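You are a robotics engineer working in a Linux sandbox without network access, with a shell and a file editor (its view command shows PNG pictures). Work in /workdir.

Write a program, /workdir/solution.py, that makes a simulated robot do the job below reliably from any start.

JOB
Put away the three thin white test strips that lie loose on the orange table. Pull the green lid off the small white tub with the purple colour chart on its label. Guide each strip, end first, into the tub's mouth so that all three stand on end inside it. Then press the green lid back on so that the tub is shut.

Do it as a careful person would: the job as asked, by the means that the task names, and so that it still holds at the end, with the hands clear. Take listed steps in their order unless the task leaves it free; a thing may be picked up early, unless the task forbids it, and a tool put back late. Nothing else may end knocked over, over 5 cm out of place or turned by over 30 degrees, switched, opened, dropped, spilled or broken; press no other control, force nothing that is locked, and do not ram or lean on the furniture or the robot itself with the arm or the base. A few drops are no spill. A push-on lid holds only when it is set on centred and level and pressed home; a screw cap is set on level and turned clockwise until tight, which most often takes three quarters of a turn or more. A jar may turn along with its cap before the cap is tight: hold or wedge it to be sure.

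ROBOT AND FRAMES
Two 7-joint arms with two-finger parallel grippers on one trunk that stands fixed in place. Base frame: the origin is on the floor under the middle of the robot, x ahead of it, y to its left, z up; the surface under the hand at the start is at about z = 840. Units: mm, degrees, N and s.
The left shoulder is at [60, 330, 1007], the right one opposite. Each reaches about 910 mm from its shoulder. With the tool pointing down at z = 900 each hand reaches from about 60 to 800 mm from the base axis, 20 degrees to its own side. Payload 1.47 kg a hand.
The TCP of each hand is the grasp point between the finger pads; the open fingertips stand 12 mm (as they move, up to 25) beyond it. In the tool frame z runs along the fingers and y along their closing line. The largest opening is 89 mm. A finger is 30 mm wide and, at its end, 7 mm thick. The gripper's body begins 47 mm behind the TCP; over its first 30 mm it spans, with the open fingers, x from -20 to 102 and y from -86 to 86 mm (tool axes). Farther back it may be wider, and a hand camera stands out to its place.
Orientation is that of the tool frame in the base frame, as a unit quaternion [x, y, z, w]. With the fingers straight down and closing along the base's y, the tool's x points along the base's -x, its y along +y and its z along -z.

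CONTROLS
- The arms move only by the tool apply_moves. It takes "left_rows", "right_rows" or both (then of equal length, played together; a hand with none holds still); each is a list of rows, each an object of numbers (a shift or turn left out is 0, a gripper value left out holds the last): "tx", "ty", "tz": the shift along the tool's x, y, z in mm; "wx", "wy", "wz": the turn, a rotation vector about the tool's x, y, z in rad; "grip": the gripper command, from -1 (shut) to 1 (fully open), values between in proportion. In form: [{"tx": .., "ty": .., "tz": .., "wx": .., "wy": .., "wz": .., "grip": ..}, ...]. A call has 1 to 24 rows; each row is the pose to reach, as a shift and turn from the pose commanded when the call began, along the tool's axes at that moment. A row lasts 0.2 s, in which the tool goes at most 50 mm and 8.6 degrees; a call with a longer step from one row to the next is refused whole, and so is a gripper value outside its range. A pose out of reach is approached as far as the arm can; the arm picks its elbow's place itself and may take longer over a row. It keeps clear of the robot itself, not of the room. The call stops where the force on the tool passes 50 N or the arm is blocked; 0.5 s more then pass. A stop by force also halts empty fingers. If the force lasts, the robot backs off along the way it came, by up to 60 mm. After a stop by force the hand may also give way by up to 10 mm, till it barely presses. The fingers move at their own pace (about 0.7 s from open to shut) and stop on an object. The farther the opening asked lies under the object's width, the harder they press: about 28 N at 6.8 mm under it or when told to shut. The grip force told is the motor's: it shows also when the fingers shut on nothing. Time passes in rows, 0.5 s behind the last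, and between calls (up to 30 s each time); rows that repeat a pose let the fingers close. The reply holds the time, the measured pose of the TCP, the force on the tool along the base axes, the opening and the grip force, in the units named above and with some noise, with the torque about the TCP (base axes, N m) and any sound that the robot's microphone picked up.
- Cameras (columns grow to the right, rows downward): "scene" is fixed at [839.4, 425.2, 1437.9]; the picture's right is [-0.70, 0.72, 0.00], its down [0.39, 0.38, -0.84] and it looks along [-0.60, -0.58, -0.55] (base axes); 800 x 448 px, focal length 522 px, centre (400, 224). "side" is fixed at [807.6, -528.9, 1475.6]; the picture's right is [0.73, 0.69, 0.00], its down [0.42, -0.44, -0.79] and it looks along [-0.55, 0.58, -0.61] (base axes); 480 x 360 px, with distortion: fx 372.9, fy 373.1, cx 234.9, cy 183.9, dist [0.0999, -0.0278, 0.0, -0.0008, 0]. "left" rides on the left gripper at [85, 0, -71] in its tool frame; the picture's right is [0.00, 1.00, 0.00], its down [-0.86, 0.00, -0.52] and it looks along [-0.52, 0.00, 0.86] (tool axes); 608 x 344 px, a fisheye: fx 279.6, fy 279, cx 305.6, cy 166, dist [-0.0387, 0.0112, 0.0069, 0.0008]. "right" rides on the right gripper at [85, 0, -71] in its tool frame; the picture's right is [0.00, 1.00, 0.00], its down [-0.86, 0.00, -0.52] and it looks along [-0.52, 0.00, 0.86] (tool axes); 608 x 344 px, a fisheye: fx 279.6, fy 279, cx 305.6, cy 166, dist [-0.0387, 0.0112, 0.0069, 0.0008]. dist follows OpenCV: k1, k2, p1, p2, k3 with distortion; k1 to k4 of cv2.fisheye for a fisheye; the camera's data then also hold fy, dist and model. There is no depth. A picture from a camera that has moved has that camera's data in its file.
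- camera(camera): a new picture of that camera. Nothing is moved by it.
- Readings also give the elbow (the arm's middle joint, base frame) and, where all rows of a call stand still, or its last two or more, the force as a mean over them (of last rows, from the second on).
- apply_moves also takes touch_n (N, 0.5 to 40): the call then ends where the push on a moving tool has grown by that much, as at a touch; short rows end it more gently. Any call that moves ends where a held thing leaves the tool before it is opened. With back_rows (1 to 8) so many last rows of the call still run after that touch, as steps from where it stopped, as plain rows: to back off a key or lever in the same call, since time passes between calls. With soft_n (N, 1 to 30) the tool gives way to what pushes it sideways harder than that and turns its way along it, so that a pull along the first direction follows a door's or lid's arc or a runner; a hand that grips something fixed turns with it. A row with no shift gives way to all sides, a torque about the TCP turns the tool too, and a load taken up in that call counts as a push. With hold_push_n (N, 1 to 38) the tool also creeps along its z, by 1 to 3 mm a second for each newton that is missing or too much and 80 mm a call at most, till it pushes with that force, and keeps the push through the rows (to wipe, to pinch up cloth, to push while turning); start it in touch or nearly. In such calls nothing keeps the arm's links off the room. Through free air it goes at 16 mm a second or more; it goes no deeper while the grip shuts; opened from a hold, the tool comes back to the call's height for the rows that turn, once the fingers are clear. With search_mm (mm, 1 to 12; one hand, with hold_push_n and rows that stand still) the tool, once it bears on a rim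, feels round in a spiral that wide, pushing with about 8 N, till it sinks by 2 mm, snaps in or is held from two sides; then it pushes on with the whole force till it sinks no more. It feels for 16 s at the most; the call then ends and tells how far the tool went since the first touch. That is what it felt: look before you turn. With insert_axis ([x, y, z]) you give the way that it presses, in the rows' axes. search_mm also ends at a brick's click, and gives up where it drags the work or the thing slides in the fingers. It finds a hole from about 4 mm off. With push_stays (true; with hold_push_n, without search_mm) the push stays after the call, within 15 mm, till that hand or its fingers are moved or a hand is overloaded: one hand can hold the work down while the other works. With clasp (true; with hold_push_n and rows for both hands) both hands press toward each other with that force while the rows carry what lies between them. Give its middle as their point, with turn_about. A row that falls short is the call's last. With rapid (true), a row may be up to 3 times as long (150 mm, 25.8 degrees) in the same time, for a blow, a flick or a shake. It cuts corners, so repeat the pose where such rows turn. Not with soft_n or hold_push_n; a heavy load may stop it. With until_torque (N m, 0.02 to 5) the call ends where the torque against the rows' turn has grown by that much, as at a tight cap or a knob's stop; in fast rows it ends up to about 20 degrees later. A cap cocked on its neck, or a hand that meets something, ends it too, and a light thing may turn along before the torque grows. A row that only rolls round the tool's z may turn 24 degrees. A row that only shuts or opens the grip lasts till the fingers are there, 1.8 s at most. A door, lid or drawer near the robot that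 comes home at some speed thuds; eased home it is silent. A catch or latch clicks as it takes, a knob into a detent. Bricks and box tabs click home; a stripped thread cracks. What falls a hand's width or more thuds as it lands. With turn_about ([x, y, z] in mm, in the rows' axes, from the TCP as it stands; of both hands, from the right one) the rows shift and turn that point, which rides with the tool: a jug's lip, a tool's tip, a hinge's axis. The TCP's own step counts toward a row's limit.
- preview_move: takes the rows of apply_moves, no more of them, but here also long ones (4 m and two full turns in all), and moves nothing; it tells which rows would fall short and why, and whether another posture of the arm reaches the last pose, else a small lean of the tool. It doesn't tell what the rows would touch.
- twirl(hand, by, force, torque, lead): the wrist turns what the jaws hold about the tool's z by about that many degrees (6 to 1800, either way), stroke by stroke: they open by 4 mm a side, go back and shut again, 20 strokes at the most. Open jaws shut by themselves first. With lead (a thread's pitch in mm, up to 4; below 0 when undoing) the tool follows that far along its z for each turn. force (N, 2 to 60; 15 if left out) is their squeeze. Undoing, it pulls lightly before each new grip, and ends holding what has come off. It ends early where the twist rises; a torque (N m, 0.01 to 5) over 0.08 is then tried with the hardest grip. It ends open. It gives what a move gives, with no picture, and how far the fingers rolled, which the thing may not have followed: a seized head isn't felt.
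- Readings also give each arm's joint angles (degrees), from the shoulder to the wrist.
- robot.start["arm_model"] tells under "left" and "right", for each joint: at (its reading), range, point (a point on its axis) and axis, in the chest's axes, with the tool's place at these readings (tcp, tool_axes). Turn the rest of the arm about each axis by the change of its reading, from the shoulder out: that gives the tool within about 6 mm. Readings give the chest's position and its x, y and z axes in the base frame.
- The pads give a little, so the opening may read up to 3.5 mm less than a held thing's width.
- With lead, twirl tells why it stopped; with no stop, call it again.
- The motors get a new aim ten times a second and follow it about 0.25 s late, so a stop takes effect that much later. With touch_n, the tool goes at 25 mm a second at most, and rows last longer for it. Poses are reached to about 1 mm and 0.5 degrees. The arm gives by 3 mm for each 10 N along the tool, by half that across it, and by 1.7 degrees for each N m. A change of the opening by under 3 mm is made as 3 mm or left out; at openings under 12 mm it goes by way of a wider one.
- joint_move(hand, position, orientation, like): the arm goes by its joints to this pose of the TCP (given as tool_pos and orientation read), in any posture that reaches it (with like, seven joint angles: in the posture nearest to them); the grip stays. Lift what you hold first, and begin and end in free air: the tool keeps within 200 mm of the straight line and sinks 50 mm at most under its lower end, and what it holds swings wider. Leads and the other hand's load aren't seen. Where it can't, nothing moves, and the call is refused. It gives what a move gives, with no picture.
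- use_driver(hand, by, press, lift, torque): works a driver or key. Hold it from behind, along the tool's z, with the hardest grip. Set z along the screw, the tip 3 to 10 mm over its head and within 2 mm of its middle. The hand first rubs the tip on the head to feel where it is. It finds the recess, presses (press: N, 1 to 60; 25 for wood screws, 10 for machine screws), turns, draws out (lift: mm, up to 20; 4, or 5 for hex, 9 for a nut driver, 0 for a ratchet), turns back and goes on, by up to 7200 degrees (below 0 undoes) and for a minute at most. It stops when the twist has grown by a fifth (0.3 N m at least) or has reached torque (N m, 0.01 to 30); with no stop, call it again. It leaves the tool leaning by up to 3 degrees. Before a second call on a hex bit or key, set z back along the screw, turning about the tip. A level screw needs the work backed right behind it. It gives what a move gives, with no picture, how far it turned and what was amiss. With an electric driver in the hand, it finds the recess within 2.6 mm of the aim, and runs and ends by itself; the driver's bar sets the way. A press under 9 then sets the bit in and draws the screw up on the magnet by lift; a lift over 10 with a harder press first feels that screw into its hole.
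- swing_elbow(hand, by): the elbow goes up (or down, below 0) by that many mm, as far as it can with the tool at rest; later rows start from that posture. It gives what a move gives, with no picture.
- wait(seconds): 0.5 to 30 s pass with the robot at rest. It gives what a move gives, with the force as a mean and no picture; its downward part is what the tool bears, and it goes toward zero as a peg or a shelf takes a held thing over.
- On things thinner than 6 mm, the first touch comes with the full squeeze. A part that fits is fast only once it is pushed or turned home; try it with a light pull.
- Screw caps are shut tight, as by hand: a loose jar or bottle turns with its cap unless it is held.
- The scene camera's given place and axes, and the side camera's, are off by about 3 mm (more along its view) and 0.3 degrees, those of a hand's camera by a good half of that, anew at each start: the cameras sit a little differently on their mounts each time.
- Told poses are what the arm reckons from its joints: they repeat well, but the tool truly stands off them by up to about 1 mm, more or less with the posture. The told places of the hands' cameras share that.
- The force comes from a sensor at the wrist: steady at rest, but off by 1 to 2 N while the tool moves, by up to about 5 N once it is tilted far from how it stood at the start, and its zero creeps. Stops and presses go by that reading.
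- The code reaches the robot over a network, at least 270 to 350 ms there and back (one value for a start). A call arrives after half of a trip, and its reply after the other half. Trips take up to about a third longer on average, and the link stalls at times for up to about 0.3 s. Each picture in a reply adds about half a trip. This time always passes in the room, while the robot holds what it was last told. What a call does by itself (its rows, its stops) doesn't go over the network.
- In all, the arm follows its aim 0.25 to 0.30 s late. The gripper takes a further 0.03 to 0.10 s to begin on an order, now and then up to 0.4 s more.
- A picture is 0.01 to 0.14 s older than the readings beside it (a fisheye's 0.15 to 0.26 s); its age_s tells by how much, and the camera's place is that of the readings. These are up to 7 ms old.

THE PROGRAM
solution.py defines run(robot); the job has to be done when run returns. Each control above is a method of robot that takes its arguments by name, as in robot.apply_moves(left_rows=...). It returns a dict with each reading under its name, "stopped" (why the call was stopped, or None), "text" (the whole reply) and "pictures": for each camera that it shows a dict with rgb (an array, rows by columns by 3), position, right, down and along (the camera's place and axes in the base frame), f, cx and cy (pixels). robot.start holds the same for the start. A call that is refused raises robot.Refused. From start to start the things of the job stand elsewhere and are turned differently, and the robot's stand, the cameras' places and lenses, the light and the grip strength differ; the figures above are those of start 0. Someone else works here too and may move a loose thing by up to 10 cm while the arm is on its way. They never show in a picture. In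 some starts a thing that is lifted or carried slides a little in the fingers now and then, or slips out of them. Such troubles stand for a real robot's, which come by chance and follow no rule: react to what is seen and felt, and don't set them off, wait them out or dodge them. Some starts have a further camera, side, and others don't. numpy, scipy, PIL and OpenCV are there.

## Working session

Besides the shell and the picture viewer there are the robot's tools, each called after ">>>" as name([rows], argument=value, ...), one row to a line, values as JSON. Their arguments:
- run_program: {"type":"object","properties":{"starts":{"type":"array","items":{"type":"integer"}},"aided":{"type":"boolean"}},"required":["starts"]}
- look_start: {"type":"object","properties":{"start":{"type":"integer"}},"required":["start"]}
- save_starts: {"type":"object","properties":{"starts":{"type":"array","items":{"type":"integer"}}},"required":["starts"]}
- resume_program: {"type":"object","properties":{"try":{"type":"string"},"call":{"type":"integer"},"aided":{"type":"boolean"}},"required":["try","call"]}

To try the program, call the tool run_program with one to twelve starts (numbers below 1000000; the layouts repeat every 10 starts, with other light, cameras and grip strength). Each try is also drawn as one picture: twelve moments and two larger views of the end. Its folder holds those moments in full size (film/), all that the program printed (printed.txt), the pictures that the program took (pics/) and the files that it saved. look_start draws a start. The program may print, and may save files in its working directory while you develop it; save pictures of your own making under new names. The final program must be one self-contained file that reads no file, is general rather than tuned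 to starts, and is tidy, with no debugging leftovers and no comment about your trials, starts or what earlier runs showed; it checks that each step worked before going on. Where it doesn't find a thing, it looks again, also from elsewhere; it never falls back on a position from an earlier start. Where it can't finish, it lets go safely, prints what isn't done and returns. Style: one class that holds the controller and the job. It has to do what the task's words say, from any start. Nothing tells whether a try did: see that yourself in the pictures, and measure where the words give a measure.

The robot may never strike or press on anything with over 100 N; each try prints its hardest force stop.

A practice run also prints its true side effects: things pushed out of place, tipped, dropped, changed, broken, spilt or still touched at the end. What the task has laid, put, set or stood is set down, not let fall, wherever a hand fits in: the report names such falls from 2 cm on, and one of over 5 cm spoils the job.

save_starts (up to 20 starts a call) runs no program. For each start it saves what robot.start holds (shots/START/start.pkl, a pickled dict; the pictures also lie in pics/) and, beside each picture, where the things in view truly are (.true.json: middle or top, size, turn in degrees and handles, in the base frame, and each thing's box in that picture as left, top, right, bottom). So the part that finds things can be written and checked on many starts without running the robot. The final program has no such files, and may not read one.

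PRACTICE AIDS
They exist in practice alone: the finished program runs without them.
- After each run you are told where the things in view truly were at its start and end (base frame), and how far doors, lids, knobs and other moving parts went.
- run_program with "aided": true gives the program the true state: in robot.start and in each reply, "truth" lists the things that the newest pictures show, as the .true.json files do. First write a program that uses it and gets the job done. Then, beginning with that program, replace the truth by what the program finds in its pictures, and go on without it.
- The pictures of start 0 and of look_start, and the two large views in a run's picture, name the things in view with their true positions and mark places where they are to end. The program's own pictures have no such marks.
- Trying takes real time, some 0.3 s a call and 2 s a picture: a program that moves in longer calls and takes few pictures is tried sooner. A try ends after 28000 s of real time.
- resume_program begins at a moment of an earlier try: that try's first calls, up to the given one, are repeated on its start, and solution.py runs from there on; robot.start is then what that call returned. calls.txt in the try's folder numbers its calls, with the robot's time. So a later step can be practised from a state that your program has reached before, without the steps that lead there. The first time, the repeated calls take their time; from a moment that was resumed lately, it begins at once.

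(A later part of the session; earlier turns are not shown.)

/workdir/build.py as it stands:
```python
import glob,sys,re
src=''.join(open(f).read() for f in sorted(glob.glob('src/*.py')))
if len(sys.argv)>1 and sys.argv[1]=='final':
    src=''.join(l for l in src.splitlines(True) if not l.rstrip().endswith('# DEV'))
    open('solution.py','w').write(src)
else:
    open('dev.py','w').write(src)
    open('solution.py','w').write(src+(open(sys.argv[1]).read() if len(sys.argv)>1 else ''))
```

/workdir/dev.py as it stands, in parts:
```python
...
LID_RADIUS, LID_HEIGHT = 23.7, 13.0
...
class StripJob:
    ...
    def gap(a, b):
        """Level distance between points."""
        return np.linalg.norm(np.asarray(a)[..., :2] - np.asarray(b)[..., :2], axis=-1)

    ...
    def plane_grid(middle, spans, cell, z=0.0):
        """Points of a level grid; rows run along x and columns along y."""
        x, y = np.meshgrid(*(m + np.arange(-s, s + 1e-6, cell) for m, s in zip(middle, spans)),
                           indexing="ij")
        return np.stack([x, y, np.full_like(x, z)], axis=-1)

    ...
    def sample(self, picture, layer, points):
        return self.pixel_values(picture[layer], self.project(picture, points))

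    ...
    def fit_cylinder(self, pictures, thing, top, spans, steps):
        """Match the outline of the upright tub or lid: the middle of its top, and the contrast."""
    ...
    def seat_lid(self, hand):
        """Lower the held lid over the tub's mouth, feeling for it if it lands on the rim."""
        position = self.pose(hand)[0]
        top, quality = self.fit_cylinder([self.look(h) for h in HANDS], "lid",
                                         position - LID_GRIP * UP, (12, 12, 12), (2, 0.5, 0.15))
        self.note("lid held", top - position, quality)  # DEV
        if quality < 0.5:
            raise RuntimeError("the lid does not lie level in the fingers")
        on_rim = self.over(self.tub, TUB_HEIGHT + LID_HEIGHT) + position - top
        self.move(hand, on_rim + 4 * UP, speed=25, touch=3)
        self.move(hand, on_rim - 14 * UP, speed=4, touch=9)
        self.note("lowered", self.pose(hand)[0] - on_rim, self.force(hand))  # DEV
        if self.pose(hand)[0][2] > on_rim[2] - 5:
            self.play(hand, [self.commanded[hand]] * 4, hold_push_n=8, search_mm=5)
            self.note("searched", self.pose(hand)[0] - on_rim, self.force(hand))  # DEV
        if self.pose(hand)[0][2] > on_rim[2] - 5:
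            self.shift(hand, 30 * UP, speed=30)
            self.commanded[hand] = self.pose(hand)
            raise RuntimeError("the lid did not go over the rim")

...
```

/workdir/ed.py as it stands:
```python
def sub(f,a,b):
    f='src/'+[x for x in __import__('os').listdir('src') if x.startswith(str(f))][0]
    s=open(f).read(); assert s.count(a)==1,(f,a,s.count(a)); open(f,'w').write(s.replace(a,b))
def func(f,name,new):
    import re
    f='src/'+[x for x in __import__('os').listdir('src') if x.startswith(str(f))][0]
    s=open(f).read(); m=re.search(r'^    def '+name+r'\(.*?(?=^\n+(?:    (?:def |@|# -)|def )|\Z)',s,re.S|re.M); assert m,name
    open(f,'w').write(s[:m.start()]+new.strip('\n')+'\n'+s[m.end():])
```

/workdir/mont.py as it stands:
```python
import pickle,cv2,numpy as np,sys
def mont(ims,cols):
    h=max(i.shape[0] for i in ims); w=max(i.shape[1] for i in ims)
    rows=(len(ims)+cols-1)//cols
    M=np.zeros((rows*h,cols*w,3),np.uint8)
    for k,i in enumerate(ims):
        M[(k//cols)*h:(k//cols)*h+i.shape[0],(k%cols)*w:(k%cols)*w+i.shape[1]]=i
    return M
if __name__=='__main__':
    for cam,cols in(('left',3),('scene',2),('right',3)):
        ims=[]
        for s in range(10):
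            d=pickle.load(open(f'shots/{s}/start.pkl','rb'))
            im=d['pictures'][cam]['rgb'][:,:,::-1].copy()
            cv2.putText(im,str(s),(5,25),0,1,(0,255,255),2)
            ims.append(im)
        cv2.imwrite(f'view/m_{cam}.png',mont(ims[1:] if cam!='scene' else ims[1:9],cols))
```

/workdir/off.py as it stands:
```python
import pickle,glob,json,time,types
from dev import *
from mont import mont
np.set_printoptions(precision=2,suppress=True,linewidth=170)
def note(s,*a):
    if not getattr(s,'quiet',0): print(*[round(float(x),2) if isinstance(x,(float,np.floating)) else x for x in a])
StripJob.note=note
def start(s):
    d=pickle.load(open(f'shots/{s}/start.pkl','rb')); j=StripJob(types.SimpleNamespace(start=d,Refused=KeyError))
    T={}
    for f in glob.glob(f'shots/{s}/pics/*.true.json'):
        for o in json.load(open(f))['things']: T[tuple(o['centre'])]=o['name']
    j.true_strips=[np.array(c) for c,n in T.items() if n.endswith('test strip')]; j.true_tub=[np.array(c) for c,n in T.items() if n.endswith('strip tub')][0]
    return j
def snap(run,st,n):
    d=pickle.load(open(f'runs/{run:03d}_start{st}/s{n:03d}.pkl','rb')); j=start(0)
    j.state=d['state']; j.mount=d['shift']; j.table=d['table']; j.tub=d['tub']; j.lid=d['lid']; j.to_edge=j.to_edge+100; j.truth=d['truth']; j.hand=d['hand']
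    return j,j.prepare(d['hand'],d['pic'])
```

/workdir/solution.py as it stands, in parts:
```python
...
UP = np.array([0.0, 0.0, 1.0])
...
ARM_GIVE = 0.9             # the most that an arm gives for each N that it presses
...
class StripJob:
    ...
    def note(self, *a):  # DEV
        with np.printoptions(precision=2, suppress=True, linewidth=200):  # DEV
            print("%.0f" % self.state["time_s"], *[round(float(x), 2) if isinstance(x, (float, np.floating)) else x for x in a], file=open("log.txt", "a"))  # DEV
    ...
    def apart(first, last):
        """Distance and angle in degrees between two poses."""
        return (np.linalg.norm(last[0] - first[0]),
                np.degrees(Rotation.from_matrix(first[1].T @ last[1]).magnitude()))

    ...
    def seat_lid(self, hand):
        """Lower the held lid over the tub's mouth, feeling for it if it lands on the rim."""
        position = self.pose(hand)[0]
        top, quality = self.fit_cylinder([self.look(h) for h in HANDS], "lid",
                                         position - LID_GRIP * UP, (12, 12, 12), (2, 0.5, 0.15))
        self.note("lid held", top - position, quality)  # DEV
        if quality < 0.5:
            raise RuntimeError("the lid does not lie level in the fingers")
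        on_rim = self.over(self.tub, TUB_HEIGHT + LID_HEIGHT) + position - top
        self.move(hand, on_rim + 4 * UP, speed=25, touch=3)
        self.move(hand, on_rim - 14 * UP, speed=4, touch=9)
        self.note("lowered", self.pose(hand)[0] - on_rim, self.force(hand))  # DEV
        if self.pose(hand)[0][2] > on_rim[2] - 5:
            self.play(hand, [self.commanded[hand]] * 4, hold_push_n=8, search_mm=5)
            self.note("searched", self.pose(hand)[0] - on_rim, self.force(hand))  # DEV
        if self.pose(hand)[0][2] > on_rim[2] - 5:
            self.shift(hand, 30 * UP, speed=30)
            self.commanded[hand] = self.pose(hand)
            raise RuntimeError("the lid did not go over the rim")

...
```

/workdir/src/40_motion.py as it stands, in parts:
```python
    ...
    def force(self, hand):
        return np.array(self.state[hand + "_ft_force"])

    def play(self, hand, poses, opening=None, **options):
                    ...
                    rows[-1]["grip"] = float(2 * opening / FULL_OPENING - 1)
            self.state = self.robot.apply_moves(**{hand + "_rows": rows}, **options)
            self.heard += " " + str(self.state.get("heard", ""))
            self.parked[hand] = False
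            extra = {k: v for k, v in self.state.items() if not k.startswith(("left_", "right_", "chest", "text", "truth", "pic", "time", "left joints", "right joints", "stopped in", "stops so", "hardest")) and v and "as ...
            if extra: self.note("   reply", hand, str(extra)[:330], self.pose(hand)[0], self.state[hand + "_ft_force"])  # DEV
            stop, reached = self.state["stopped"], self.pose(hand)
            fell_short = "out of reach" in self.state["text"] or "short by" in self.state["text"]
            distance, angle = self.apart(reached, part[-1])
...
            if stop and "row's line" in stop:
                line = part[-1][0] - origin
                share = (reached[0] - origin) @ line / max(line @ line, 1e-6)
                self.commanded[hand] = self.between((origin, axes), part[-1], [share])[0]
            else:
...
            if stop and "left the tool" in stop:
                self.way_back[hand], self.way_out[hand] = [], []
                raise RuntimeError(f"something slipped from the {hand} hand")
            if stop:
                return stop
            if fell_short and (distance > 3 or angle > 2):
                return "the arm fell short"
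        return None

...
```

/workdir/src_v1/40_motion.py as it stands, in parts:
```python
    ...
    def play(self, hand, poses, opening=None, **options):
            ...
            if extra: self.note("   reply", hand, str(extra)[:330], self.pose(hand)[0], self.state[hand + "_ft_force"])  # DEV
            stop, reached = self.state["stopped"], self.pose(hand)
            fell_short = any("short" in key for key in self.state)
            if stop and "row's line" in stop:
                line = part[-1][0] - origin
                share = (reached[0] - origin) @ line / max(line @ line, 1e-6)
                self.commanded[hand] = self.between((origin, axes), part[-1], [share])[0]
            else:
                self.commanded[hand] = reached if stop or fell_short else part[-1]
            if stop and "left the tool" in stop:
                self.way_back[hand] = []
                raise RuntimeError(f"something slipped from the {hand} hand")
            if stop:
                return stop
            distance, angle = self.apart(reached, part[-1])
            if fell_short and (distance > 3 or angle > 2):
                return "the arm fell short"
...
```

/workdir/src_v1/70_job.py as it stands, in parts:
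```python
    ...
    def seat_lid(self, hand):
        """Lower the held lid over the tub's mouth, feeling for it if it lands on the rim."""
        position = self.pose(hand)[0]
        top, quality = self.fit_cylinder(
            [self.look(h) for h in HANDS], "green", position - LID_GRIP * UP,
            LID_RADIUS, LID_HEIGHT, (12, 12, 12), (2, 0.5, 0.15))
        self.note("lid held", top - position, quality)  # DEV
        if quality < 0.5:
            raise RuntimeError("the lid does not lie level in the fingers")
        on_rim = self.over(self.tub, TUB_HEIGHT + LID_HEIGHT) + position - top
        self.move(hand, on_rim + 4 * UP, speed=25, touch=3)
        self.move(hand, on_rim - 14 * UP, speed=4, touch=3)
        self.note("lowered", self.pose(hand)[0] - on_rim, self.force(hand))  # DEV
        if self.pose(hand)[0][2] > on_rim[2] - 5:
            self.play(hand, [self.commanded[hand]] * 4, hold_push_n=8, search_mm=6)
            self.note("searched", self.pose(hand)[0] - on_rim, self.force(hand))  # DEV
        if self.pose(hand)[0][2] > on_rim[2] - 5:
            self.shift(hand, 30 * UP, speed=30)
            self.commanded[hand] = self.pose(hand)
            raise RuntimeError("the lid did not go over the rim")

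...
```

View /workdir/view/a.png

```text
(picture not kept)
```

```bash
cd /workdir && cat > e.py <<'E'
from ed import *
sub('40','''            if stop and "row's line" in stop:''','''            distance, angle = self.apart(reached, part[-1])
            astray = distance > 3 + ARM_GIVE * np.linalg.norm(self.force(hand))
            if not stop and distance > 2 + ARM_GIVE * np.linalg.norm(self.force(hand)): self.note("   astray", hand, reached[0] - part[-1][0], angle, self.force(hand), len(part), options)  # DEV
            if stop and "row's line" in stop:''')
sub('40','reached if stop or fell_short else','reached if stop or fell_short or astray else')
sub('40','''            distance, angle = self.apart(reached, part[-1])
            if fell_short and''','''            if fell_short and''')
sub('70','''on_rim - 14 * UP, speed=4, touch=3)''','''on_rim - 14 * UP, speed=4, touch=9)''')
sub('70','search_mm=6','search_mm=5')
E
python3 e.py; python3 build.py; sed -n '/def play/,/def follow/p' src/40_motion.py | grep -v DEV; tail -3 solution.py
```

```text
    def play(self, hand, poses, opening=None, **options):
        """Send poses as rows and keep track of the commanded pose; returns any stop."""
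        for first in range(0, len(poses), 24):
            part, (origin, axes) = poses[first:first + 24], self.commanded[hand]
            rows = []
            for position, rotation in part:
                values = np.r_[axes.T @ (position - origin),
                               Rotation.from_matrix(axes.T @ rotation).as_rotvec()]
                rows.append(dict(zip(("tx", "ty", "tz", "wx", "wy", "wz"), values.tolist())))
                if opening is not None:
                    rows[-1]["grip"] = float(2 * opening / FULL_OPENING - 1)
            self.state = self.robot.apply_moves(**{hand + "_rows": rows}, **options)
            self.heard += " " + str(self.state.get("heard", ""))
            self.parked[hand] = False
            stop, reached = self.state["stopped"], self.pose(hand)
            fell_short = "out of reach" in self.state["text"] or "short by" in self.state["text"]
            distance, angle = self.apart(reached, part[-1])
            astray = distance > 3 + ARM_GIVE * np.linalg.norm(self.force(hand))
            if stop and "row's line" in stop:
                line = part[-1][0] - origin
                share = (reached[0] - origin) @ line / max(line @ line, 1e-6)
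                self.commanded[hand] = self.between((origin, axes), part[-1], [share])[0]
            else:
                self.commanded[hand] = reached if stop or fell_short or astray else part[-1]
            if stop and "left the tool" in stop:
                self.way_back[hand], self.way_out[hand] = [], []
                raise RuntimeError(f"something slipped from the {hand} hand")
            if stop:
                return stop
            if fell_short and (distance > 3 or angle > 2):
                return "the arm fell short"
        return None

    def follow(self, hand, way, speed=200.0, opening=None, touch=None):

def run(robot):
    StripJob(robot).run()
```

>>> run_program(starts=[40,41,42,43,44,45,46,47,48,49,33,27], aided=true)

```text
start 40: the program ran to its end; ended at 358 s after 166 calls; force stops 0; side effects: none; picture: runs/030_start40/film.png
truly, at the start (base frame, mm): chlorine strip tub middle [432.0, 51.0, 884.0], turned -18.0 degrees; chlorine test strip middle [464.0, 123.0, 842.0], turned -10.0 degrees; chlorine test strip middle [484.0, -117.0, 842.0], turned 170.0 degrees; chlorine test strip middle [504.0, -227.0, 842.0], turned -10.0 degrees; chlorine strip tub lid middle [432.0, 51.0, 924.0], turned -18.0 degrees; lab beaker middle [660.0, -210.0, 887.0], turned -90.0 degrees; sample cell middle [650.0, -30.0, 872.0], turned -90.0 degrees; sample cell middle [662.0, -68.0, 872.0], turned -90.0 degrees; sample cell middle [674.0, -106.0, 872.0], turned -90.0 degrees
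truly, at the end (base frame, mm): chlorine strip tub middle [431.0, 50.0, 884.0], turned -18.0 degrees; chlorine test strip middle [420.0, 46.0, 881.0], turned 117.0 degrees; chlorine test strip middle [431.0, 52.0, 878.0], turned 75.0 degrees; chlorine test strip middle [433.0, 52.0, 878.0], turned 57.0 degrees; biofilm spray trigger middle [660.0, -523.0, 1065.0], turned to -0.0 degrees (shut 0.0, open 20.0); chlorine strip tub lid middle [431.0, 50.0, 924.0], turned -10.0 degrees
truly, parts that move: biofilm spray trigger turns from 0 (shut) to 20 (open) degrees: -0 at the start, -0 to -0 on the way, -0 at the end; power key slides from 0 (shut) to 2 (open) mm: -0 at the start, -0 to -0 on the way, -0 at the end; zero key slides from 0 (shut) to 2 (open) mm: -0 at the start, -0 to -0 on the way, -0 at the end; read key slides from 0 (shut) to 2 (open) mm: -0 at the start, -0 to -0 on the way, -0 at the end; meter hood turns from 0 (shut) to 105 (open) degrees: -0 at the start, -0 to -0 on the way, -0 at the end
Done: the strips stand in the tub and it is shut.

start 41: the program ran to its end; ended at 478 s after 208 calls; force stops 0; side effects: none; picture: runs/030_start41/film.png
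truly, at the start (base frame, mm): chlorine strip tub middle [377.0, 143.0, 884.0], turned 14.0 degrees; chlorine test strip middle [464.0, 173.0, 842.0], turned -10.0 degrees; chlorine test strip middle [484.0, -67.0, 842.0], turned 170.0 degrees; chlorine test strip middle [504.0, -177.0, 842.0], turned -10.0 degrees; chlorine strip tub lid middle [377.0, 143.0, 924.0], turned 14.0 degrees; lab beaker middle [660.0, -160.0, 887.0], turned -90.0 degrees; scrubbing brush middle [650.0, 333.0, 882.0], turned -86.0 degrees; sample cell middle [662.0, -18.0, 872.0], turned -90.0 degrees; sample cell middle [674.0, -56.0, 872.0], turned -90.0 degrees
truly, at the end (base frame, mm): chlorine strip tub middle [376.0, 142.0, 884.0], turned 15.0 degrees; chlorine test strip middle [376.0, 141.0, 878.0], turned -42.0 degrees; chlorine test strip middle [379.0, 142.0, 878.0], turned -22.0 degrees; chlorine test strip middle [372.0, 146.0, 879.0], turned -39.0 degrees; chlorine strip tub lid middle [376.0, 142.0, 924.0], turned 15.0 degrees; biofilm spray trigger middle [660.0, -473.0, 1065.0], turned to -0.0 degrees (shut 0.0, open 20.0); biofilm spray middle [660.0, -510.0, 975.0], turned -90.0 degrees
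truly, parts that move: biofilm spray trigger turns from 0 (shut) to 20 (open) degrees: -0 at the start, -0 to -0 on the way, -0 at the end; power key slides from 0 (shut) to 2 (open) mm: -0 at the start, -0 to -0 on the way, -0 at the end; zero key slides from 0 (shut) to 2 (open) mm: -0 at the start, -0 to -0 on the way, -0 at the end; read key slides from 0 (shut) to 2 (open) mm: -0 at the start, -0 to -0 on the way, -0 at the end; meter hood turns from 0 (shut) to 105 (open) degrees: -0 at the start, -0 to -0 on the way, -0 at the end
Setback: no strip lies where one was seen.
Done: the strips stand in the tub and it is shut.

start 42: the program ran to its end; ended at 366 s after 167 calls; force stops 0; side effects: none; picture: runs/030_start42/film.png
truly, at the start (base frame, mm): chlorine strip tub middle [562.0, 255.0, 884.0], turned 66.0 degrees; chlorine test strip middle [464.0, 223.0, 842.0], turned -10.0 degrees; chlorine test strip middle [484.0, -17.0, 842.0], turned 170.0 degrees; chlorine test strip middle [504.0, -127.0, 842.0], turned -10.0 degrees; lab beaker middle [660.0, -110.0, 887.0], turned -90.0 degrees; chlorine strip tub lid middle [562.0, 255.0, 924.0], turned 66.0 degrees; sample cell middle [662.0, 32.0, 872.0], turned -90.0 degrees; sample cell middle [674.0, -6.0, 872.0], turned -90.0 degrees; sample cell middle [650.0, 70.0, 872.0], turned -90.0 degrees; power key middle [660.0, -282.0, 878.0], slid to -0.0 (shut 0.0, open 2.0)
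truly, at the end (base frame, mm): chlorine strip tub middle [562.0, 256.0, 884.0], turned 67.0 degrees; chlorine test strip middle [568.0, 249.0, 881.0], turned 148.0 degrees; chlorine test strip middle [564.0, 260.0, 878.0], turned 63.0 degrees; chlorine test strip middle [563.0, 255.0, 878.0], turned 82.0 degrees; biofilm spray trigger middle [660.0, -423.0, 1065.0], turned to -0.0 degrees (shut 0.0, open 20.0); chlorine strip tub lid middle [563.0, 256.0, 924.0], turned 66.0 degrees; biofilm spray middle [660.0, -460.0, 975.0], turned -90.0 degrees
truly, parts that move: power key slides from 0 (shut) to 2 (open) mm: -0 at the start, -0 to -0 on the way, -0 at the end; biofilm spray trigger turns from 0 (shut) to 20 (open) degrees: -0 at the start, -0 to -0 on the way, -0 at the end; zero key slides from 0 (shut) to 2 (open) mm: -0 at the start, -0 to -0 on the way, -0 at the end; read key slides from 0 (shut) to 2 (open) mm: -0 at the start, -0 to -0 on the way, -0 at the end; meter hood turns from 0 (shut) to 105 (open) degrees: -0 at the start, -0 to -0 on the way, -0 at the end
Done: the strips stand in the tub and it is shut.

start 43: the program ran to its end; ended at 576 s after 262 calls; force stops 0; side effects: none; picture: runs/030_start43/film.png
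truly, at the start (base frame, mm): chlorine strip tub middle [423.0, 147.0, 884.0], turned -121.0 degrees; chlorine test strip middle [414.0, 223.0, 842.0], turned -10.0 degrees; chlorine test strip middle [434.0, -17.0, 842.0], turned 170.0 degrees; chlorine test strip middle [454.0, -127.0, 842.0], turned -10.0 degrees; chlorine strip tub lid middle [423.0, 147.0, 924.0], turned -121.0 degrees; lab beaker middle [610.0, -110.0, 887.0], turned -90.0 degrees; sample cell middle [624.0, -6.0, 872.0], turned -90.0 degrees; sample cell middle [612.0, 32.0, 872.0], turned -90.0 degrees; sample cell middle [600.0, 70.0, 872.0], turned -90.0 degrees; power key middle [610.0, -282.0, 878.0], slid to -0.0 (shut 0.0, open 2.0); biofilm spray trigger middle [610.0, -423.0, 1065.0], turned to -0.0 degrees (shut 0.0, open 20.0); grout brush middle [614.0, 198.0, 848.0], turned -90.0 degrees; zero key middle [610.0, -310.0, 878.0], slid to -0.0 (shut 0.0, open 2.0); scrubbing brush middle [600.0, 383.0, 882.0], turned -86.0 degrees
truly, at the end (base frame, mm): chlorine strip tub middle [423.0, 147.0, 884.0], turned -121.0 degrees; chlorine test strip middle [421.0, 146.0, 878.0], turned -166.0 degrees; biofilm spray trigger middle [610.0, -423.0, 1065.0], turned to -0.0 degrees (shut 0.0, open 20.0); chlorine strip tub lid middle [423.0, 147.0, 924.0], turned -121.0 degrees; biofilm spray middle [610.0, -460.0, 975.0], turned -90.0 degrees; scrubbing brush middle [600.0, 383.0, 882.0], turned -86.0 degrees; read key middle [610.0, -338.0, 878.0], slid to -0.0 (shut 0.0, open 2.0); zero key middle [610.0, -310.0, 878.0], slid to -0.0 (shut 0.0, open 2.0); power key middle [610.0, -282.0, 878.0], slid to -0.0 (shut 0.0, open 2.0)
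truly, parts that move: power key slides from 0 (shut) to 2 (open) mm: -0 at the start, -0 to -0 on the way, -0 at the end; biofilm spray trigger turns from 0 (shut) to 20 (open) degrees: -0 at the start, -0 to -0 on the way, -0 at the end; zero key slides from 0 (shut) to 2 (open) mm: -0 at the start, -0 to -0 on the way, -0 at the end; read key slides from 0 (shut) to 2 (open) mm: -0 at the start, -0 to -0 on the way, -0 at the end; meter hood turns from 0 (shut) to 105 (open) degrees: -0 at the start, -0 to -0 on the way, -0 at the end
Setback: something slipped from the right hand.
Setback: something slipped from the left hand.
Done: the strips stand in the tub and it is shut.

start 44: the program ran to its end; ended at 356 s after 166 calls; force stops 0; side effects: none; picture: runs/030_start44/film.png
truly, at the start (base frame, mm): chlorine strip tub middle [457.0, 150.0, 884.0], turned 166.0 degrees; chlorine test strip middle [464.0, 223.0, 842.0], turned -10.0 degrees; chlorine test strip middle [484.0, -17.0, 842.0], turned 170.0 degrees; chlorine test strip middle [504.0, -127.0, 842.0], turned -10.0 degrees; chlorine strip tub lid middle [457.0, 150.0, 924.0], turned 166.0 degrees; lab beaker middle [660.0, -110.0, 887.0], turned -90.0 degrees; biofilm spray trigger middle [660.0, -423.0, 1065.0], turned to -0.0 degrees (shut 0.0, open 20.0); sample cell middle [674.0, -6.0, 872.0], turned -90.0 degrees; power key middle [660.0, -282.0, 878.0], slid to -0.0 (shut 0.0, open 2.0); sample cell middle [662.0, 32.0, 872.0], turned -90.0 degrees; sample cell middle [650.0, 70.0, 872.0], turned -90.0 degrees; zero key middle [660.0, -310.0, 878.0], slid to -0.0 (shut 0.0, open 2.0)
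truly, at the end (base frame, mm): chlorine strip tub middle [458.0, 149.0, 884.0], turned 166.0 degrees; chlorine test strip middle [463.0, 146.0, 879.0], turned 1.0 degrees; chlorine test strip middle [459.0, 151.0, 878.0], turned 90.0 degrees; chlorine test strip middle [455.0, 140.0, 881.0], turned 0.0 degrees; biofilm spray trigger middle [660.0, -423.0, 1065.0], turned to -0.0 degrees (shut 0.0, open 20.0); chlorine strip tub lid middle [458.0, 149.0, 924.0], turned 166.0 degrees; biofilm spray middle [660.0, -460.0, 975.0], turned -90.0 degrees
truly, parts that move: biofilm spray trigger turns from 0 (shut) to 20 (open) degrees: -0 at the start, -0 to -0 on the way, -0 at the end; power key slides from 0 (shut) to 2 (open) mm: -0 at the start, -0 to -0 on the way, -0 at the end; zero key slides from 0 (shut) to 2 (open) mm: -0 at the start, -0 to -0 on the way, -0 at the end; read key slides from 0 (shut) to 2 (open) mm: -0 at the start, -0 to -0 on the way, -0 at the end; meter hood turns from 0 (shut) to 105 (open) degrees: -0 at the start, -0 to -0 on the way, -0 at the end
Done: the strips stand in the tub and it is shut.

start 45: the program ran to its end; ended at 406 s after 182 calls; force stops 0; side effects: none; picture: runs/030_start45/film.png
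truly, at the start (base frame, mm): chlorine strip tub middle [360.0, 186.0, 884.0], turned -45.0 degrees; chlorine test strip middle [464.0, 123.0, 842.0], turned -10.0 degrees; chlorine test strip middle [484.0, -117.0, 842.0], turned 170.0 degrees; chlorine test strip middle [504.0, -227.0, 842.0], turned -10.0 degrees; chlorine strip tub lid middle [360.0, 186.0, 924.0], turned -45.0 degrees
truly, at the end (base frame, mm): chlorine strip tub middle [362.0, 186.0, 884.0], turned -45.0 degrees; chlorine test strip middle [359.0, 186.0, 878.0], turned 169.0 degrees; chlorine test strip middle [361.0, 183.0, 878.0], turned -120.0 degrees; chlorine test strip middle [362.0, 188.0, 878.0], turned 89.0 degrees; chlorine strip tub lid middle [362.0, 186.0, 924.0], turned -44.0 degrees; biofilm spray trigger middle [660.0, -523.0, 1065.0], turned to -0.0 degrees (shut 0.0, open 20.0)
truly, parts that move: biofilm spray trigger turns from 0 (shut) to 20 (open) degrees: -0 at the start, -0 to -0 on the way, -0 at the end; power key slides from 0 (shut) to 2 (open) mm: -0 at the start, -0 to -0 on the way, -0 at the end; zero key slides from 0 (shut) to 2 (open) mm: -0 at the start, -0 to -0 on the way, -0 at the end; read key slides from 0 (shut) to 2 (open) mm: -0 at the start, -0 to -0 on the way, -0 at the end; meter hood turns from 0 (shut) to 105 (open) degrees: -0 at the start, -0 to -0 on the way, -0 at the end
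Setback: the tub is not where it was.
Done: the strips stand in the tub and it is shut.

start 46: the program ran to its end; ended at 405 s after 186 calls; force stops 0; side effects: none; picture: runs/030_start46/film.png
truly, at the start (base frame, mm): chlorine strip tub middle [386.0, 123.0, 884.0], turned -117.0 degrees; chlorine test strip middle [464.0, 223.0, 842.0], turned -10.0 degrees; chlorine test strip middle [484.0, -17.0, 842.0], turned 170.0 degrees; chlorine test strip middle [504.0, -127.0, 842.0], turned -10.0 degrees; chlorine strip tub lid middle [386.0, 123.0, 924.0], turned -117.0 degrees; lab beaker middle [660.0, -110.0, 887.0], turned -90.0 degrees
truly, at the end (base frame, mm): chlorine strip tub middle [387.0, 123.0, 884.0], turned -117.0 degrees; chlorine test strip middle [397.0, 122.0, 881.0], turned 77.0 degrees; chlorine test strip middle [393.0, 117.0, 881.0], turned 37.0 degrees; chlorine test strip middle [387.0, 123.0, 878.0], turned -170.0 degrees; biofilm spray trigger middle [660.0, -423.0, 1065.0], turned to -0.0 degrees (shut 0.0, open 20.0); chlorine strip tub lid middle [387.0, 123.0, 924.0], turned -111.0 degrees; biofilm spray middle [660.0, -460.0, 975.0], turned -90.0 degrees
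truly, parts that move: biofilm spray trigger turns from 0 (shut) to 20 (open) degrees: -0 at the start, -0 to -0 on the way, -0 at the end; power key slides from 0 (shut) to 2 (open) mm: -0 at the start, -0 to -0 on the way, -0 at the end; zero key slides from 0 (shut) to 2 (open) mm: -0 at the start, -0 to -0 on the way, -0 at the end; read key slides from 0 (shut) to 2 (open) mm: -0 at the start, -0 to -0 on the way, -0 at the end; meter hood turns from 0 (shut) to 105 (open) degrees: -0 at the start, -0 to -0 on the way, -0 at the end
Setback: something slipped from the right hand.
Done: the strips stand in the tub and it is shut.

start 47: the program ran to its end; ended at 473 s after 214 calls; force stops 0; side effects: none; picture: runs/030_start47/film.png
truly, at the start (base frame, mm): chlorine strip tub middle [568.0, 258.0, 884.0], turned -9.0 degrees; chlorine test strip middle [464.0, 173.0, 842.0], turned -10.0 degrees; chlorine test strip middle [484.0, -67.0, 842.0], turned 170.0 degrees; chlorine test strip middle [504.0, -177.0, 842.0], turned -10.0 degrees; chlorine strip tub lid middle [568.0, 258.0, 924.0], turned -9.0 degrees; lab beaker middle [660.0, -160.0, 887.0], turned -90.0 degrees; sample cell middle [650.0, 20.0, 872.0], turned -90.0 degrees; sample cell middle [662.0, -18.0, 872.0], turned -90.0 degrees; sample cell middle [674.0, -56.0, 872.0], turned -90.0 degrees
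truly, at the end (base frame, mm): chlorine strip tub middle [569.0, 259.0, 884.0], turned -9.0 degrees; chlorine test strip middle [573.0, 263.0, 878.0], turned -117.0 degrees; chlorine test strip middle [574.0, 251.0, 880.0], turned -94.0 degrees; chlorine test strip middle [571.0, 259.0, 879.0], turned -54.0 degrees; biofilm spray trigger middle [660.0, -473.0, 1065.0], turned to -0.0 degrees (shut 0.0, open 20.0); chlorine strip tub lid middle [569.0, 259.0, 924.0], turned -53.0 degrees; biofilm spray middle [660.0, -510.0, 975.0], turned -90.0 degrees
truly, parts that move: biofilm spray trigger turns from 0 (shut) to 20 (open) degrees: -0 at the start, -0 to -0 on the way, -0 at the end; power key slides from 0 (shut) to 2 (open) mm: -0 at the start, -0 to -0 on the way, -0 at the end; zero key slides from 0 (shut) to 2 (open) mm: -0 at the start, -0 to -0 on the way, -0 at the end; read key slides from 0 (shut) to 2 (open) mm: -0 at the start, -0 to -0 on the way, -0 at the end; meter hood turns from 0 (shut) to 105 (open) degrees: -0 at the start, -0 to -0 on the way, -0 at the end
Setback: no strip lies where one was seen.
Done: the strips stand in the tub and it is shut.

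start 48: the program ran to its end; ended at 453 s after 214 calls; force stops 0; side effects: none; picture: runs/030_start48/film.png
truly, at the start (base frame, mm): chlorine strip tub middle [613.0, 315.0, 884.0], turned 126.0 degrees; chlorine test strip middle [514.0, 223.0, 842.0], turned -10.0 degrees; chlorine test strip middle [534.0, -17.0, 842.0], turned 170.0 degrees; chlorine test strip middle [554.0, -127.0, 842.0], turned -10.0 degrees; chlorine strip tub lid middle [613.0, 315.0, 924.0], turned 126.0 degrees; lab beaker middle [710.0, -110.0, 887.0], turned -90.0 degrees; sample cell middle [712.0, 32.0, 872.0], turned -90.0 degrees; sample cell middle [724.0, -6.0, 872.0], turned -90.0 degrees; sample cell middle [700.0, 70.0, 872.0], turned -90.0 degrees; power key middle [710.0, -282.0, 878.0], slid to -0.0 (shut 0.0, open 2.0); zero key middle [710.0, -310.0, 878.0], slid to -0.0 (shut 0.0, open 2.0); biofilm spray trigger middle [710.0, -423.0, 1065.0], turned to -0.0 degrees (shut 0.0, open 20.0)
truly, at the end (base frame, mm): chlorine strip tub middle [614.0, 316.0, 884.0], turned 127.0 degrees; chlorine test strip middle [607.0, 315.0, 881.0], turned 48.0 degrees; chlorine strip tub lid middle [614.0, 316.0, 924.0], turned 81.0 degrees; biofilm spray trigger middle [710.0, -423.0, 1065.0], turned to -0.0 degrees (shut 0.0, open 20.0)
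truly, parts that move: power key slides from 0 (shut) to 2 (open) mm: -0 at the start, -0 to -0 on the way, -0 at the end; zero key slides from 0 (shut) to 2 (open) mm: -0 at the start, -0 to -0 on the way, -0 at the end; biofilm spray trigger turns from 0 (shut) to 20 (open) degrees: -0 at the start, -0 to -0 on the way, -0 at the end; read key slides from 0 (shut) to 2 (open) mm: -0 at the start, -0 to -0 on the way, -0 at the end; meter hood turns from 0 (shut) to 105 (open) degrees: -0 at the start, -0 to -0 on the way, -0 at the end
Setback: something slipped from the right hand.
Setback: something slipped from the right hand.
Setback: no strip lies where one was seen.
Done: the strips stand in the tub and it is shut.

start 49: the program ran to its end; ended at 498 s after 220 calls; force stops 0; side effects: none; picture: runs/030_start49/film.png
truly, at the start (base frame, mm): chlorine strip tub middle [495.0, 91.0, 884.0], turned 80.0 degrees; chlorine test strip middle [414.0, 173.0, 842.0], turned -10.0 degrees; chlorine test strip middle [434.0, -67.0, 842.0], turned 170.0 degrees; chlorine test strip middle [454.0, -177.0, 842.0], turned -10.0 degrees; chlorine strip tub lid middle [495.0, 91.0, 924.0], turned 80.0 degrees; lab beaker middle [610.0, -160.0, 887.0], turned -90.0 degrees; sample cell middle [624.0, -56.0, 872.0], turned -90.0 degrees; sample cell middle [612.0, -18.0, 872.0], turned -90.0 degrees; biofilm spray trigger middle [610.0, -473.0, 1065.0], turned to -0.0 degrees (shut 0.0, open 20.0); power key middle [610.0, -332.0, 878.0], slid to -0.0 (shut 0.0, open 2.0); sample cell middle [600.0, 20.0, 872.0], turned -90.0 degrees; zero key middle [610.0, -360.0, 878.0], slid to -0.0 (shut 0.0, open 2.0); read key middle [610.0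, -388.0, 878.0], slid to -0.0 (shut 0.0, open 2.0)
truly, at the end (base frame, mm): chlorine strip tub middle [489.0, 90.0, 884.0], turned 81.0 degrees; chlorine test strip middle [488.0, 88.0, 878.0], turned -91.0 degrees; chlorine test strip middle [485.0, 97.0, 881.0], turned 12.0 degrees; chlorine test strip middle [486.0, 100.0, 881.0], turned 36.0 degrees; biofilm spray trigger middle [610.0, -473.0, 1065.0], turned to -0.0 degrees (shut 0.0, open 20.0); biofilm spray middle [610.0, -510.0, 975.0], turned -90.0 degrees; scrubbing brush middle [600.0, 333.0, 882.0], turned -86.0 degrees; chlorine strip tub lid middle [489.0, 90.0, 924.0], turned 80.0 degrees; zero key middle [610.0, -360.0, 878.0], slid to -0.0 (shut 0.0, open 2.0); read key middle [610.0, -388.0, 878.0], slid to -0.0 (shut 0.0, open 2.0); power key middle [610.0, -332.0, 878.0], slid to -0.0 (shut 0.0, open 2.0)
truly, parts that move: biofilm spray trigger turns from 0 (shut) to 20 (open) degrees: -0 at the start, -0 to -0 on the way, -0 at the end; power key slides from 0 (shut) to 2 (open) mm: -0 at the start, -0 to -0 on the way, -0 at the end; zero key slides from 0 (shut) to 2 (open) mm: -0 at the start, -0 to -0 on the way, -0 at the end; read key slides from 0 (shut) to 2 (open) mm: -0 at the start, -0 to -0 on the way, -0 at the end; meter hood turns from 0 (shut) to 105 (open) degrees: -0 at the start, -0 to -0 on the way, -0 at the end
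Setback: no strip lies where one was seen.
Done: the strips stand in the tub and it is shut.

start 33: the program ran to its end; ended at 373 s after 171 calls; force stops 0; side effects: none; picture: runs/030_start33/film.png
truly, at the start (base frame, mm): chlorine strip tub middle [423.0, 147.0, 884.0], turned -121.0 degrees; chlorine test strip middle [414.0, 223.0, 842.0], turned -10.0 degrees; chlorine test strip middle [434.0, -17.0, 842.0], turned 170.0 degrees; chlorine test strip middle [454.0, -127.0, 842.0], turned -10.0 degrees; chlorine strip tub lid middle [423.0, 147.0, 924.0], turned -121.0 degrees; lab beaker middle [610.0, -110.0, 887.0], turned -90.0 degrees; sample cell middle [624.0, -6.0, 872.0], turned -90.0 degrees; sample cell middle [612.0, 32.0, 872.0], turned -90.0 degrees; biofilm spray trigger middle [610.0, -423.0, 1065.0], turned to -0.0 degrees (shut 0.0, open 20.0); sample cell middle [600.0, 70.0, 872.0], turned -90.0 degrees; grout brush middle [614.0, 198.0, 848.0], turned -90.0 degrees; scrubbing brush middle [600.0, 383.0, 882.0], turned -86.0 degrees; power key middle [610.0, -282.0, 878.0], slid to -0.0 (shut 0.0, open 2.0)
truly, at the end (base frame, mm): chlorine strip tub middle [425.0, 146.0, 884.0], turned -121.0 degrees; chlorine test strip middle [428.0, 146.0, 878.0], turned -23.0 degrees; chlorine test strip middle [421.0, 143.0, 878.0], turned 65.0 degrees; chlorine test strip middle [425.0, 144.0, 879.0], turned 7.0 degrees; biofilm spray trigger middle [610.0, -423.0, 1065.0], turned to -0.0 degrees (shut 0.0, open 20.0); chlorine strip tub lid middle [425.0, 146.0, 924.0], turned -121.0 degrees; biofilm spray middle [610.0, -460.0, 975.0], turned -90.0 degrees; scrubbing brush middle [600.0, 383.0, 882.0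], turned -86.0 degrees; read key middle [610.0, -338.0, 878.0], slid to -0.0 (shut 0.0, open 2.0); zero key middle [610.0, -310.0, 878.0], slid to -0.0 (shut 0.0, open 2.0); power key middle [610.0, -282.0, 878.0], slid to -0.0 (shut 0.0, open 2.0)
truly, parts that move: biofilm spray trigger turns from 0 (shut) to 20 (open) degrees: -0 at the start, -0 to -0 on the way, -0 at the end; power key slides from 0 (shut) to 2 (open) mm: -0 at the start, -0 to -0 on the way, -0 at the end; read key slides from 0 (shut) to 2 (open) mm: -0 at the start, -0 to -0 on the way, -0 at the end; zero key slides from 0 (shut) to 2 (open) mm: -0 at the start, -0 to -0 on the way, -0 at the end; meter hood turns from 0 (shut) to 105 (open) degrees: -0 at the start, -0 to -0 on the way, -0 at the end
Done: the strips stand in the tub and it is shut.

start 27: the program ran to its end; ended at 360 s after 167 calls; force stops 0; side effects: none; picture: runs/030_start27/film.png
truly, at the start (base frame, mm): chlorine strip tub middle [568.0, 258.0, 884.0], turned -9.0 degrees; chlorine test strip middle [464.0, 173.0, 842.0], turned -10.0 degrees; chlorine test strip middle [484.0, -67.0, 842.0], turned 170.0 degrees; chlorine test strip middle [504.0, -177.0, 842.0], turned -10.0 degrees; lab beaker middle [660.0, -160.0, 887.0], turned -90.0 degrees; chlorine strip tub lid middle [568.0, 258.0, 924.0], turned -9.0 degrees; sample cell middle [662.0, -18.0, 872.0], turned -90.0 degrees; sample cell middle [650.0, 20.0, 872.0], turned -90.0 degrees; sample cell middle [674.0, -56.0, 872.0], turned -90.0 degrees; power key middle [660.0, -332.0, 878.0], slid to -0.0 (shut 0.0, open 2.0)
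truly, at the end (base frame, mm): chlorine strip tub middle [569.0, 259.0, 884.0], turned -9.0 degrees; chlorine test strip middle [575.0, 259.0, 880.0], turned -114.0 degrees; chlorine test strip middle [566.0, 258.0, 878.0], turned -173.0 degrees; chlorine test strip middle [570.0, 258.0, 878.0], turned 87.0 degrees; biofilm spray trigger middle [660.0, -473.0, 1065.0], turned to -0.0 degrees (shut 0.0, open 20.0); chlorine strip tub lid middle [569.0, 259.0, 924.0], turned -53.0 degrees; biofilm spray middle [660.0, -510.0, 975.0], turned -90.0 degrees
truly, parts that move: power key slides from 0 (shut) to 2 (open) mm: -0 at the start, -0 to -0 on the way, -0 at the end; biofilm spray trigger turns from 0 (shut) to 20 (open) degrees: -0 at the start, -0 to -0 on the way, -0 at the end; zero key slides from 0 (shut) to 2 (open) mm: -0 at the start, -0 to -0 on the way, -0 at the end; read key slides from 0 (shut) to 2 (open) mm: -0 at the start, -0 to -0 on the way, -0 at the end; meter hood turns from 0 (shut) to 105 (open) degrees: -0 at the start, -0 to -0 on the way, -0 at the end
Done: the strips stand in the tub and it is shut.
```

```bash
cd /workdir; grep -h "astray\|swing" runs/030*/log.txt | cut -c1-170 | head; grep -h "lowered\|searched\|lid held\|pressed 39\|lid height" runs/030*/log.txt | cut -d' ' -f2- | tr -s ' ' | cut -c1-60 | paste -sd' ' | sed 's/lid held/\nlid held/g'; grep -B5 "not where" runs/030_start45/log.txt | cut -c1-150; grep -B12 "p tub" runs/030_start49/log.txt | grep "held?\|p tub\|foot" | cut -c1-120
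```

```text
354    astray right [ 2.68 -0.95  0.  ] 0.31 [-0.1  0.3  0.2] 10 {}
326    astray left [ 0.5 -0.7  3.7] 0.17 [-0.1  0.4  0.3] 2 {}
327    astray left [-0.85  1.15 -3.4 ] 0.0 [0.2 0.4 0.1] 2 {}
164    astray right [ 0.4   0.54 -5.2 ] 0.24 [-0.1  0.1 -0.3] 4 {}
179    astray right [-0.78 -0.3  -4.5 ] 0.34 [ 0.2  0.4 -0.2] 4 {}
192    astray right [ 0.22 -0.7  -3.  ] 0.11 [0.1 0.2 0. ] 4 {}
204    astray right [-0.58  0.4  -3.8 ] 0.11 [ 0.2  0.  -0.4] 4 {}
444    astray left [-0.15 -0.2   2.75] 0.19 [0.3 0.4 0. ] 2 {}
233    astray left [ 0.7  -0.14 -5.1 ] 0.15 [ 0.   0.2 -0.5] 4 {}
247    astray left [-0.86  0.07 -5.1 ] 0.28 [-0.4  0.3 -0.6] 4 {}

lid held [ -1.2 -0.5 -13.5] 0.75 lowered [ 1.2 -0.4 -1.4] [-0.2 0.2 0.9] searched [ -0.2 -3. -10.2] [-0.5 0.9 1.2] lid height [ 1.1 -0.3 0.2] [-0.4 0.1 1.2] 
lid held [ -0.35 -0.8 -13.35] 0.7 lowered [ 0.4 -0.5 -1.45] [ 0.3 -0.1 0.6] searched [ 0.1 -0.1 -6.35] [ 0.1 -0.2 0.4] lid height [ 0.55 -1. 0.4 ] [ 0.4 -0.1 1. ] 
lid held [ 0.15 -1.85 -13. ] 0.8 lowered [ 0.7 -0.8 -10.4] [-0.9 -0.1 5.5] lid height [ 1.05 -0.05 0.3 ] [0.2 0.4 0.9] 
lid held [ 0.65 -2.15 -13.65] 0.84 lowered [ 0.15 -0.3 -11.35] [-1.6 1.3 6.3] lid height [-0.1 0.25 0.4 ] [0.3 0.1 0.6] 
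lid held [ -1.85 -1.35 -13. ] 0.88 lowered [ 1.3 -0.4 -1.9] [-0.3 0.8 0.9] searched [ -0.9 -2.8 -10.5] [-0.1 1.3 1.2] lid height [-0.05 0.15 0.5 ] [-0.4 0.4 0.8] 
lid held [ -0.5 -1.35 -13.65] 0.75 lowered [ 0.55 -0.05 -11.15] [-1.2 -0.1 5.5] lid height [ 0.35 -0. 0.4 ] [0.6 0. 0.3] 
lid held [ 0.2 -1.25 -13.65] 0.79 lowered [ 0.4 -0.35 -10.65] [-1.7 -0.1 6.7] lid height [0.2 0.1 0.3] [ 0.4 -0.8 1.7] 
lid held [ 0. -1. -12.35] 0.75 lowered [ 0.95 -0.45 -10.45] [-1. 0.4 5.8] lid height [0.15 0.05 0.5 ] [-0.3 0. 0.8] 
lid held [ 0.65 -0.65 -12. ] 0.84 lowered [ -0.05 0.4 -14.1 ] [-0.4 -0.2 -0.5] lid height [ 0.1 -0.05 -0.1 ] [-0.2 0.1 0.5] 
lid held [ -1.35 -0.5 -13.8 ] 0.73 lowered [ 0.2 -0.3 -8.3] [-0.8 -0.6 1.8] lid height [0.05 0.1 0.1 ] [-0.5 -0.2 0.4] 
lid held [ -0.85 -0.65 -13.35] 0.71 lowered [ 0.4 -0.1 -1.65] [-0.3 0.2 0.8] searched [ 1.1 1.7 -11.15] [-0.8 -0.5 1.1] lid height [0.35 0.05 0.2 ] [-0.2 0.2 0.8] 
lid held [ -1.25 -1.8 -13.3 ] 0.91 lowered [ 0.7 -0.6 -11. ] [-0.6 0.4 5.1] lid height [0.05 0.6 0.2 ] [ 0.3 -0.3 0. ]
38    lid? 91.0 [358.35 185.7  931.  ] 0.83
40   pic 6 right
40    lid? 91.0 [359.  185.9 931. ] 0.91
43   pic 7 right
43    lid? 91.0 [518.7 298.4 931. ] 0.42
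43 SETBACK the tub is not where it was
11   pic 0 left ['p tub', [495, 91, 884], 0] ['strip', [414, 173, 842], 90] ['strip', [434, -67, 842], 90] ['strip', [45
331    held? 3.0 3.0 0.41
337   pic 32 left ['p tub', [489, 90, 885], 2] ['strip', [487, 87, 879], 13] ['strip', [495, 91, 898], 20]
337    foot 0.16 0.4
356   pic 33 left ['p tub', [487, 90, 884], 0] ['strip', [486, 86, 878], 15] ['strip', [486, 97, 881], 20]
443   pic 44 left ['p tub', [488, 90, 884], 0] ['strip', [487, 89, 878], 17] ['strip', [484, 97, 881], 22]
496   pic 49 left ['p tub', [489, 90, 884], 0] ['strip', [488, 88, 878], 17] ['b lid', [489, 90, 924], 0]
```

```bash
cd /workdir && cat > t14.py <<'E'
from off import *
j,p=snap(30,45,7)
pts=j.plane_grid(j.tub[:2],(160,160),2,931); g=j.sample(p,'green',pts)
radius=j.gap(j.plane_grid((0,0),(36,36),2),(0,0)); disc,ring=radius<LID_RADIUS-2,(radius>LID_RADIUS+5)&(radius<36)
m=cv2.filter2D(g,-1,disc/disc.sum()-ring/ring.sum()); print(m[75:86,75:86].max(),m.max())
print(j.fit_cylinder([p],'lid',j.tub,(8,8,0),(2,.5,.15)))
j2,p2=snap(30,49,31); j3,p3=snap(30,49,32)
cv2.imwrite('view/a.png',mont([p['rgb'][:,:,::-1],np.dstack([(p['green']*255).astype(np.uint8)]*3),p2['rgb'][:,:,::-1],p3['rgb'][:,:,::-1]],2))
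E
python3 t14.py; grep "begin take" runs/030_start49/log.txt | cut -c1-60
```

```text
0.8880804 0.91485107
(array([359.35, 186.3 , 931.  ]), 0.8201858401298523)
108 begin take a strip left 5.03 {'azimuth': 30} [ 23.  11. 
244 begin take a strip left 4.0 {'azimuth': 0} [  67.   -8. 
305 begin take a strip right 3.25 {'azimuth': 0} [  33.   19
373 begin take a strip right 3.06 {'azimuth': 0} [  45.   16
```

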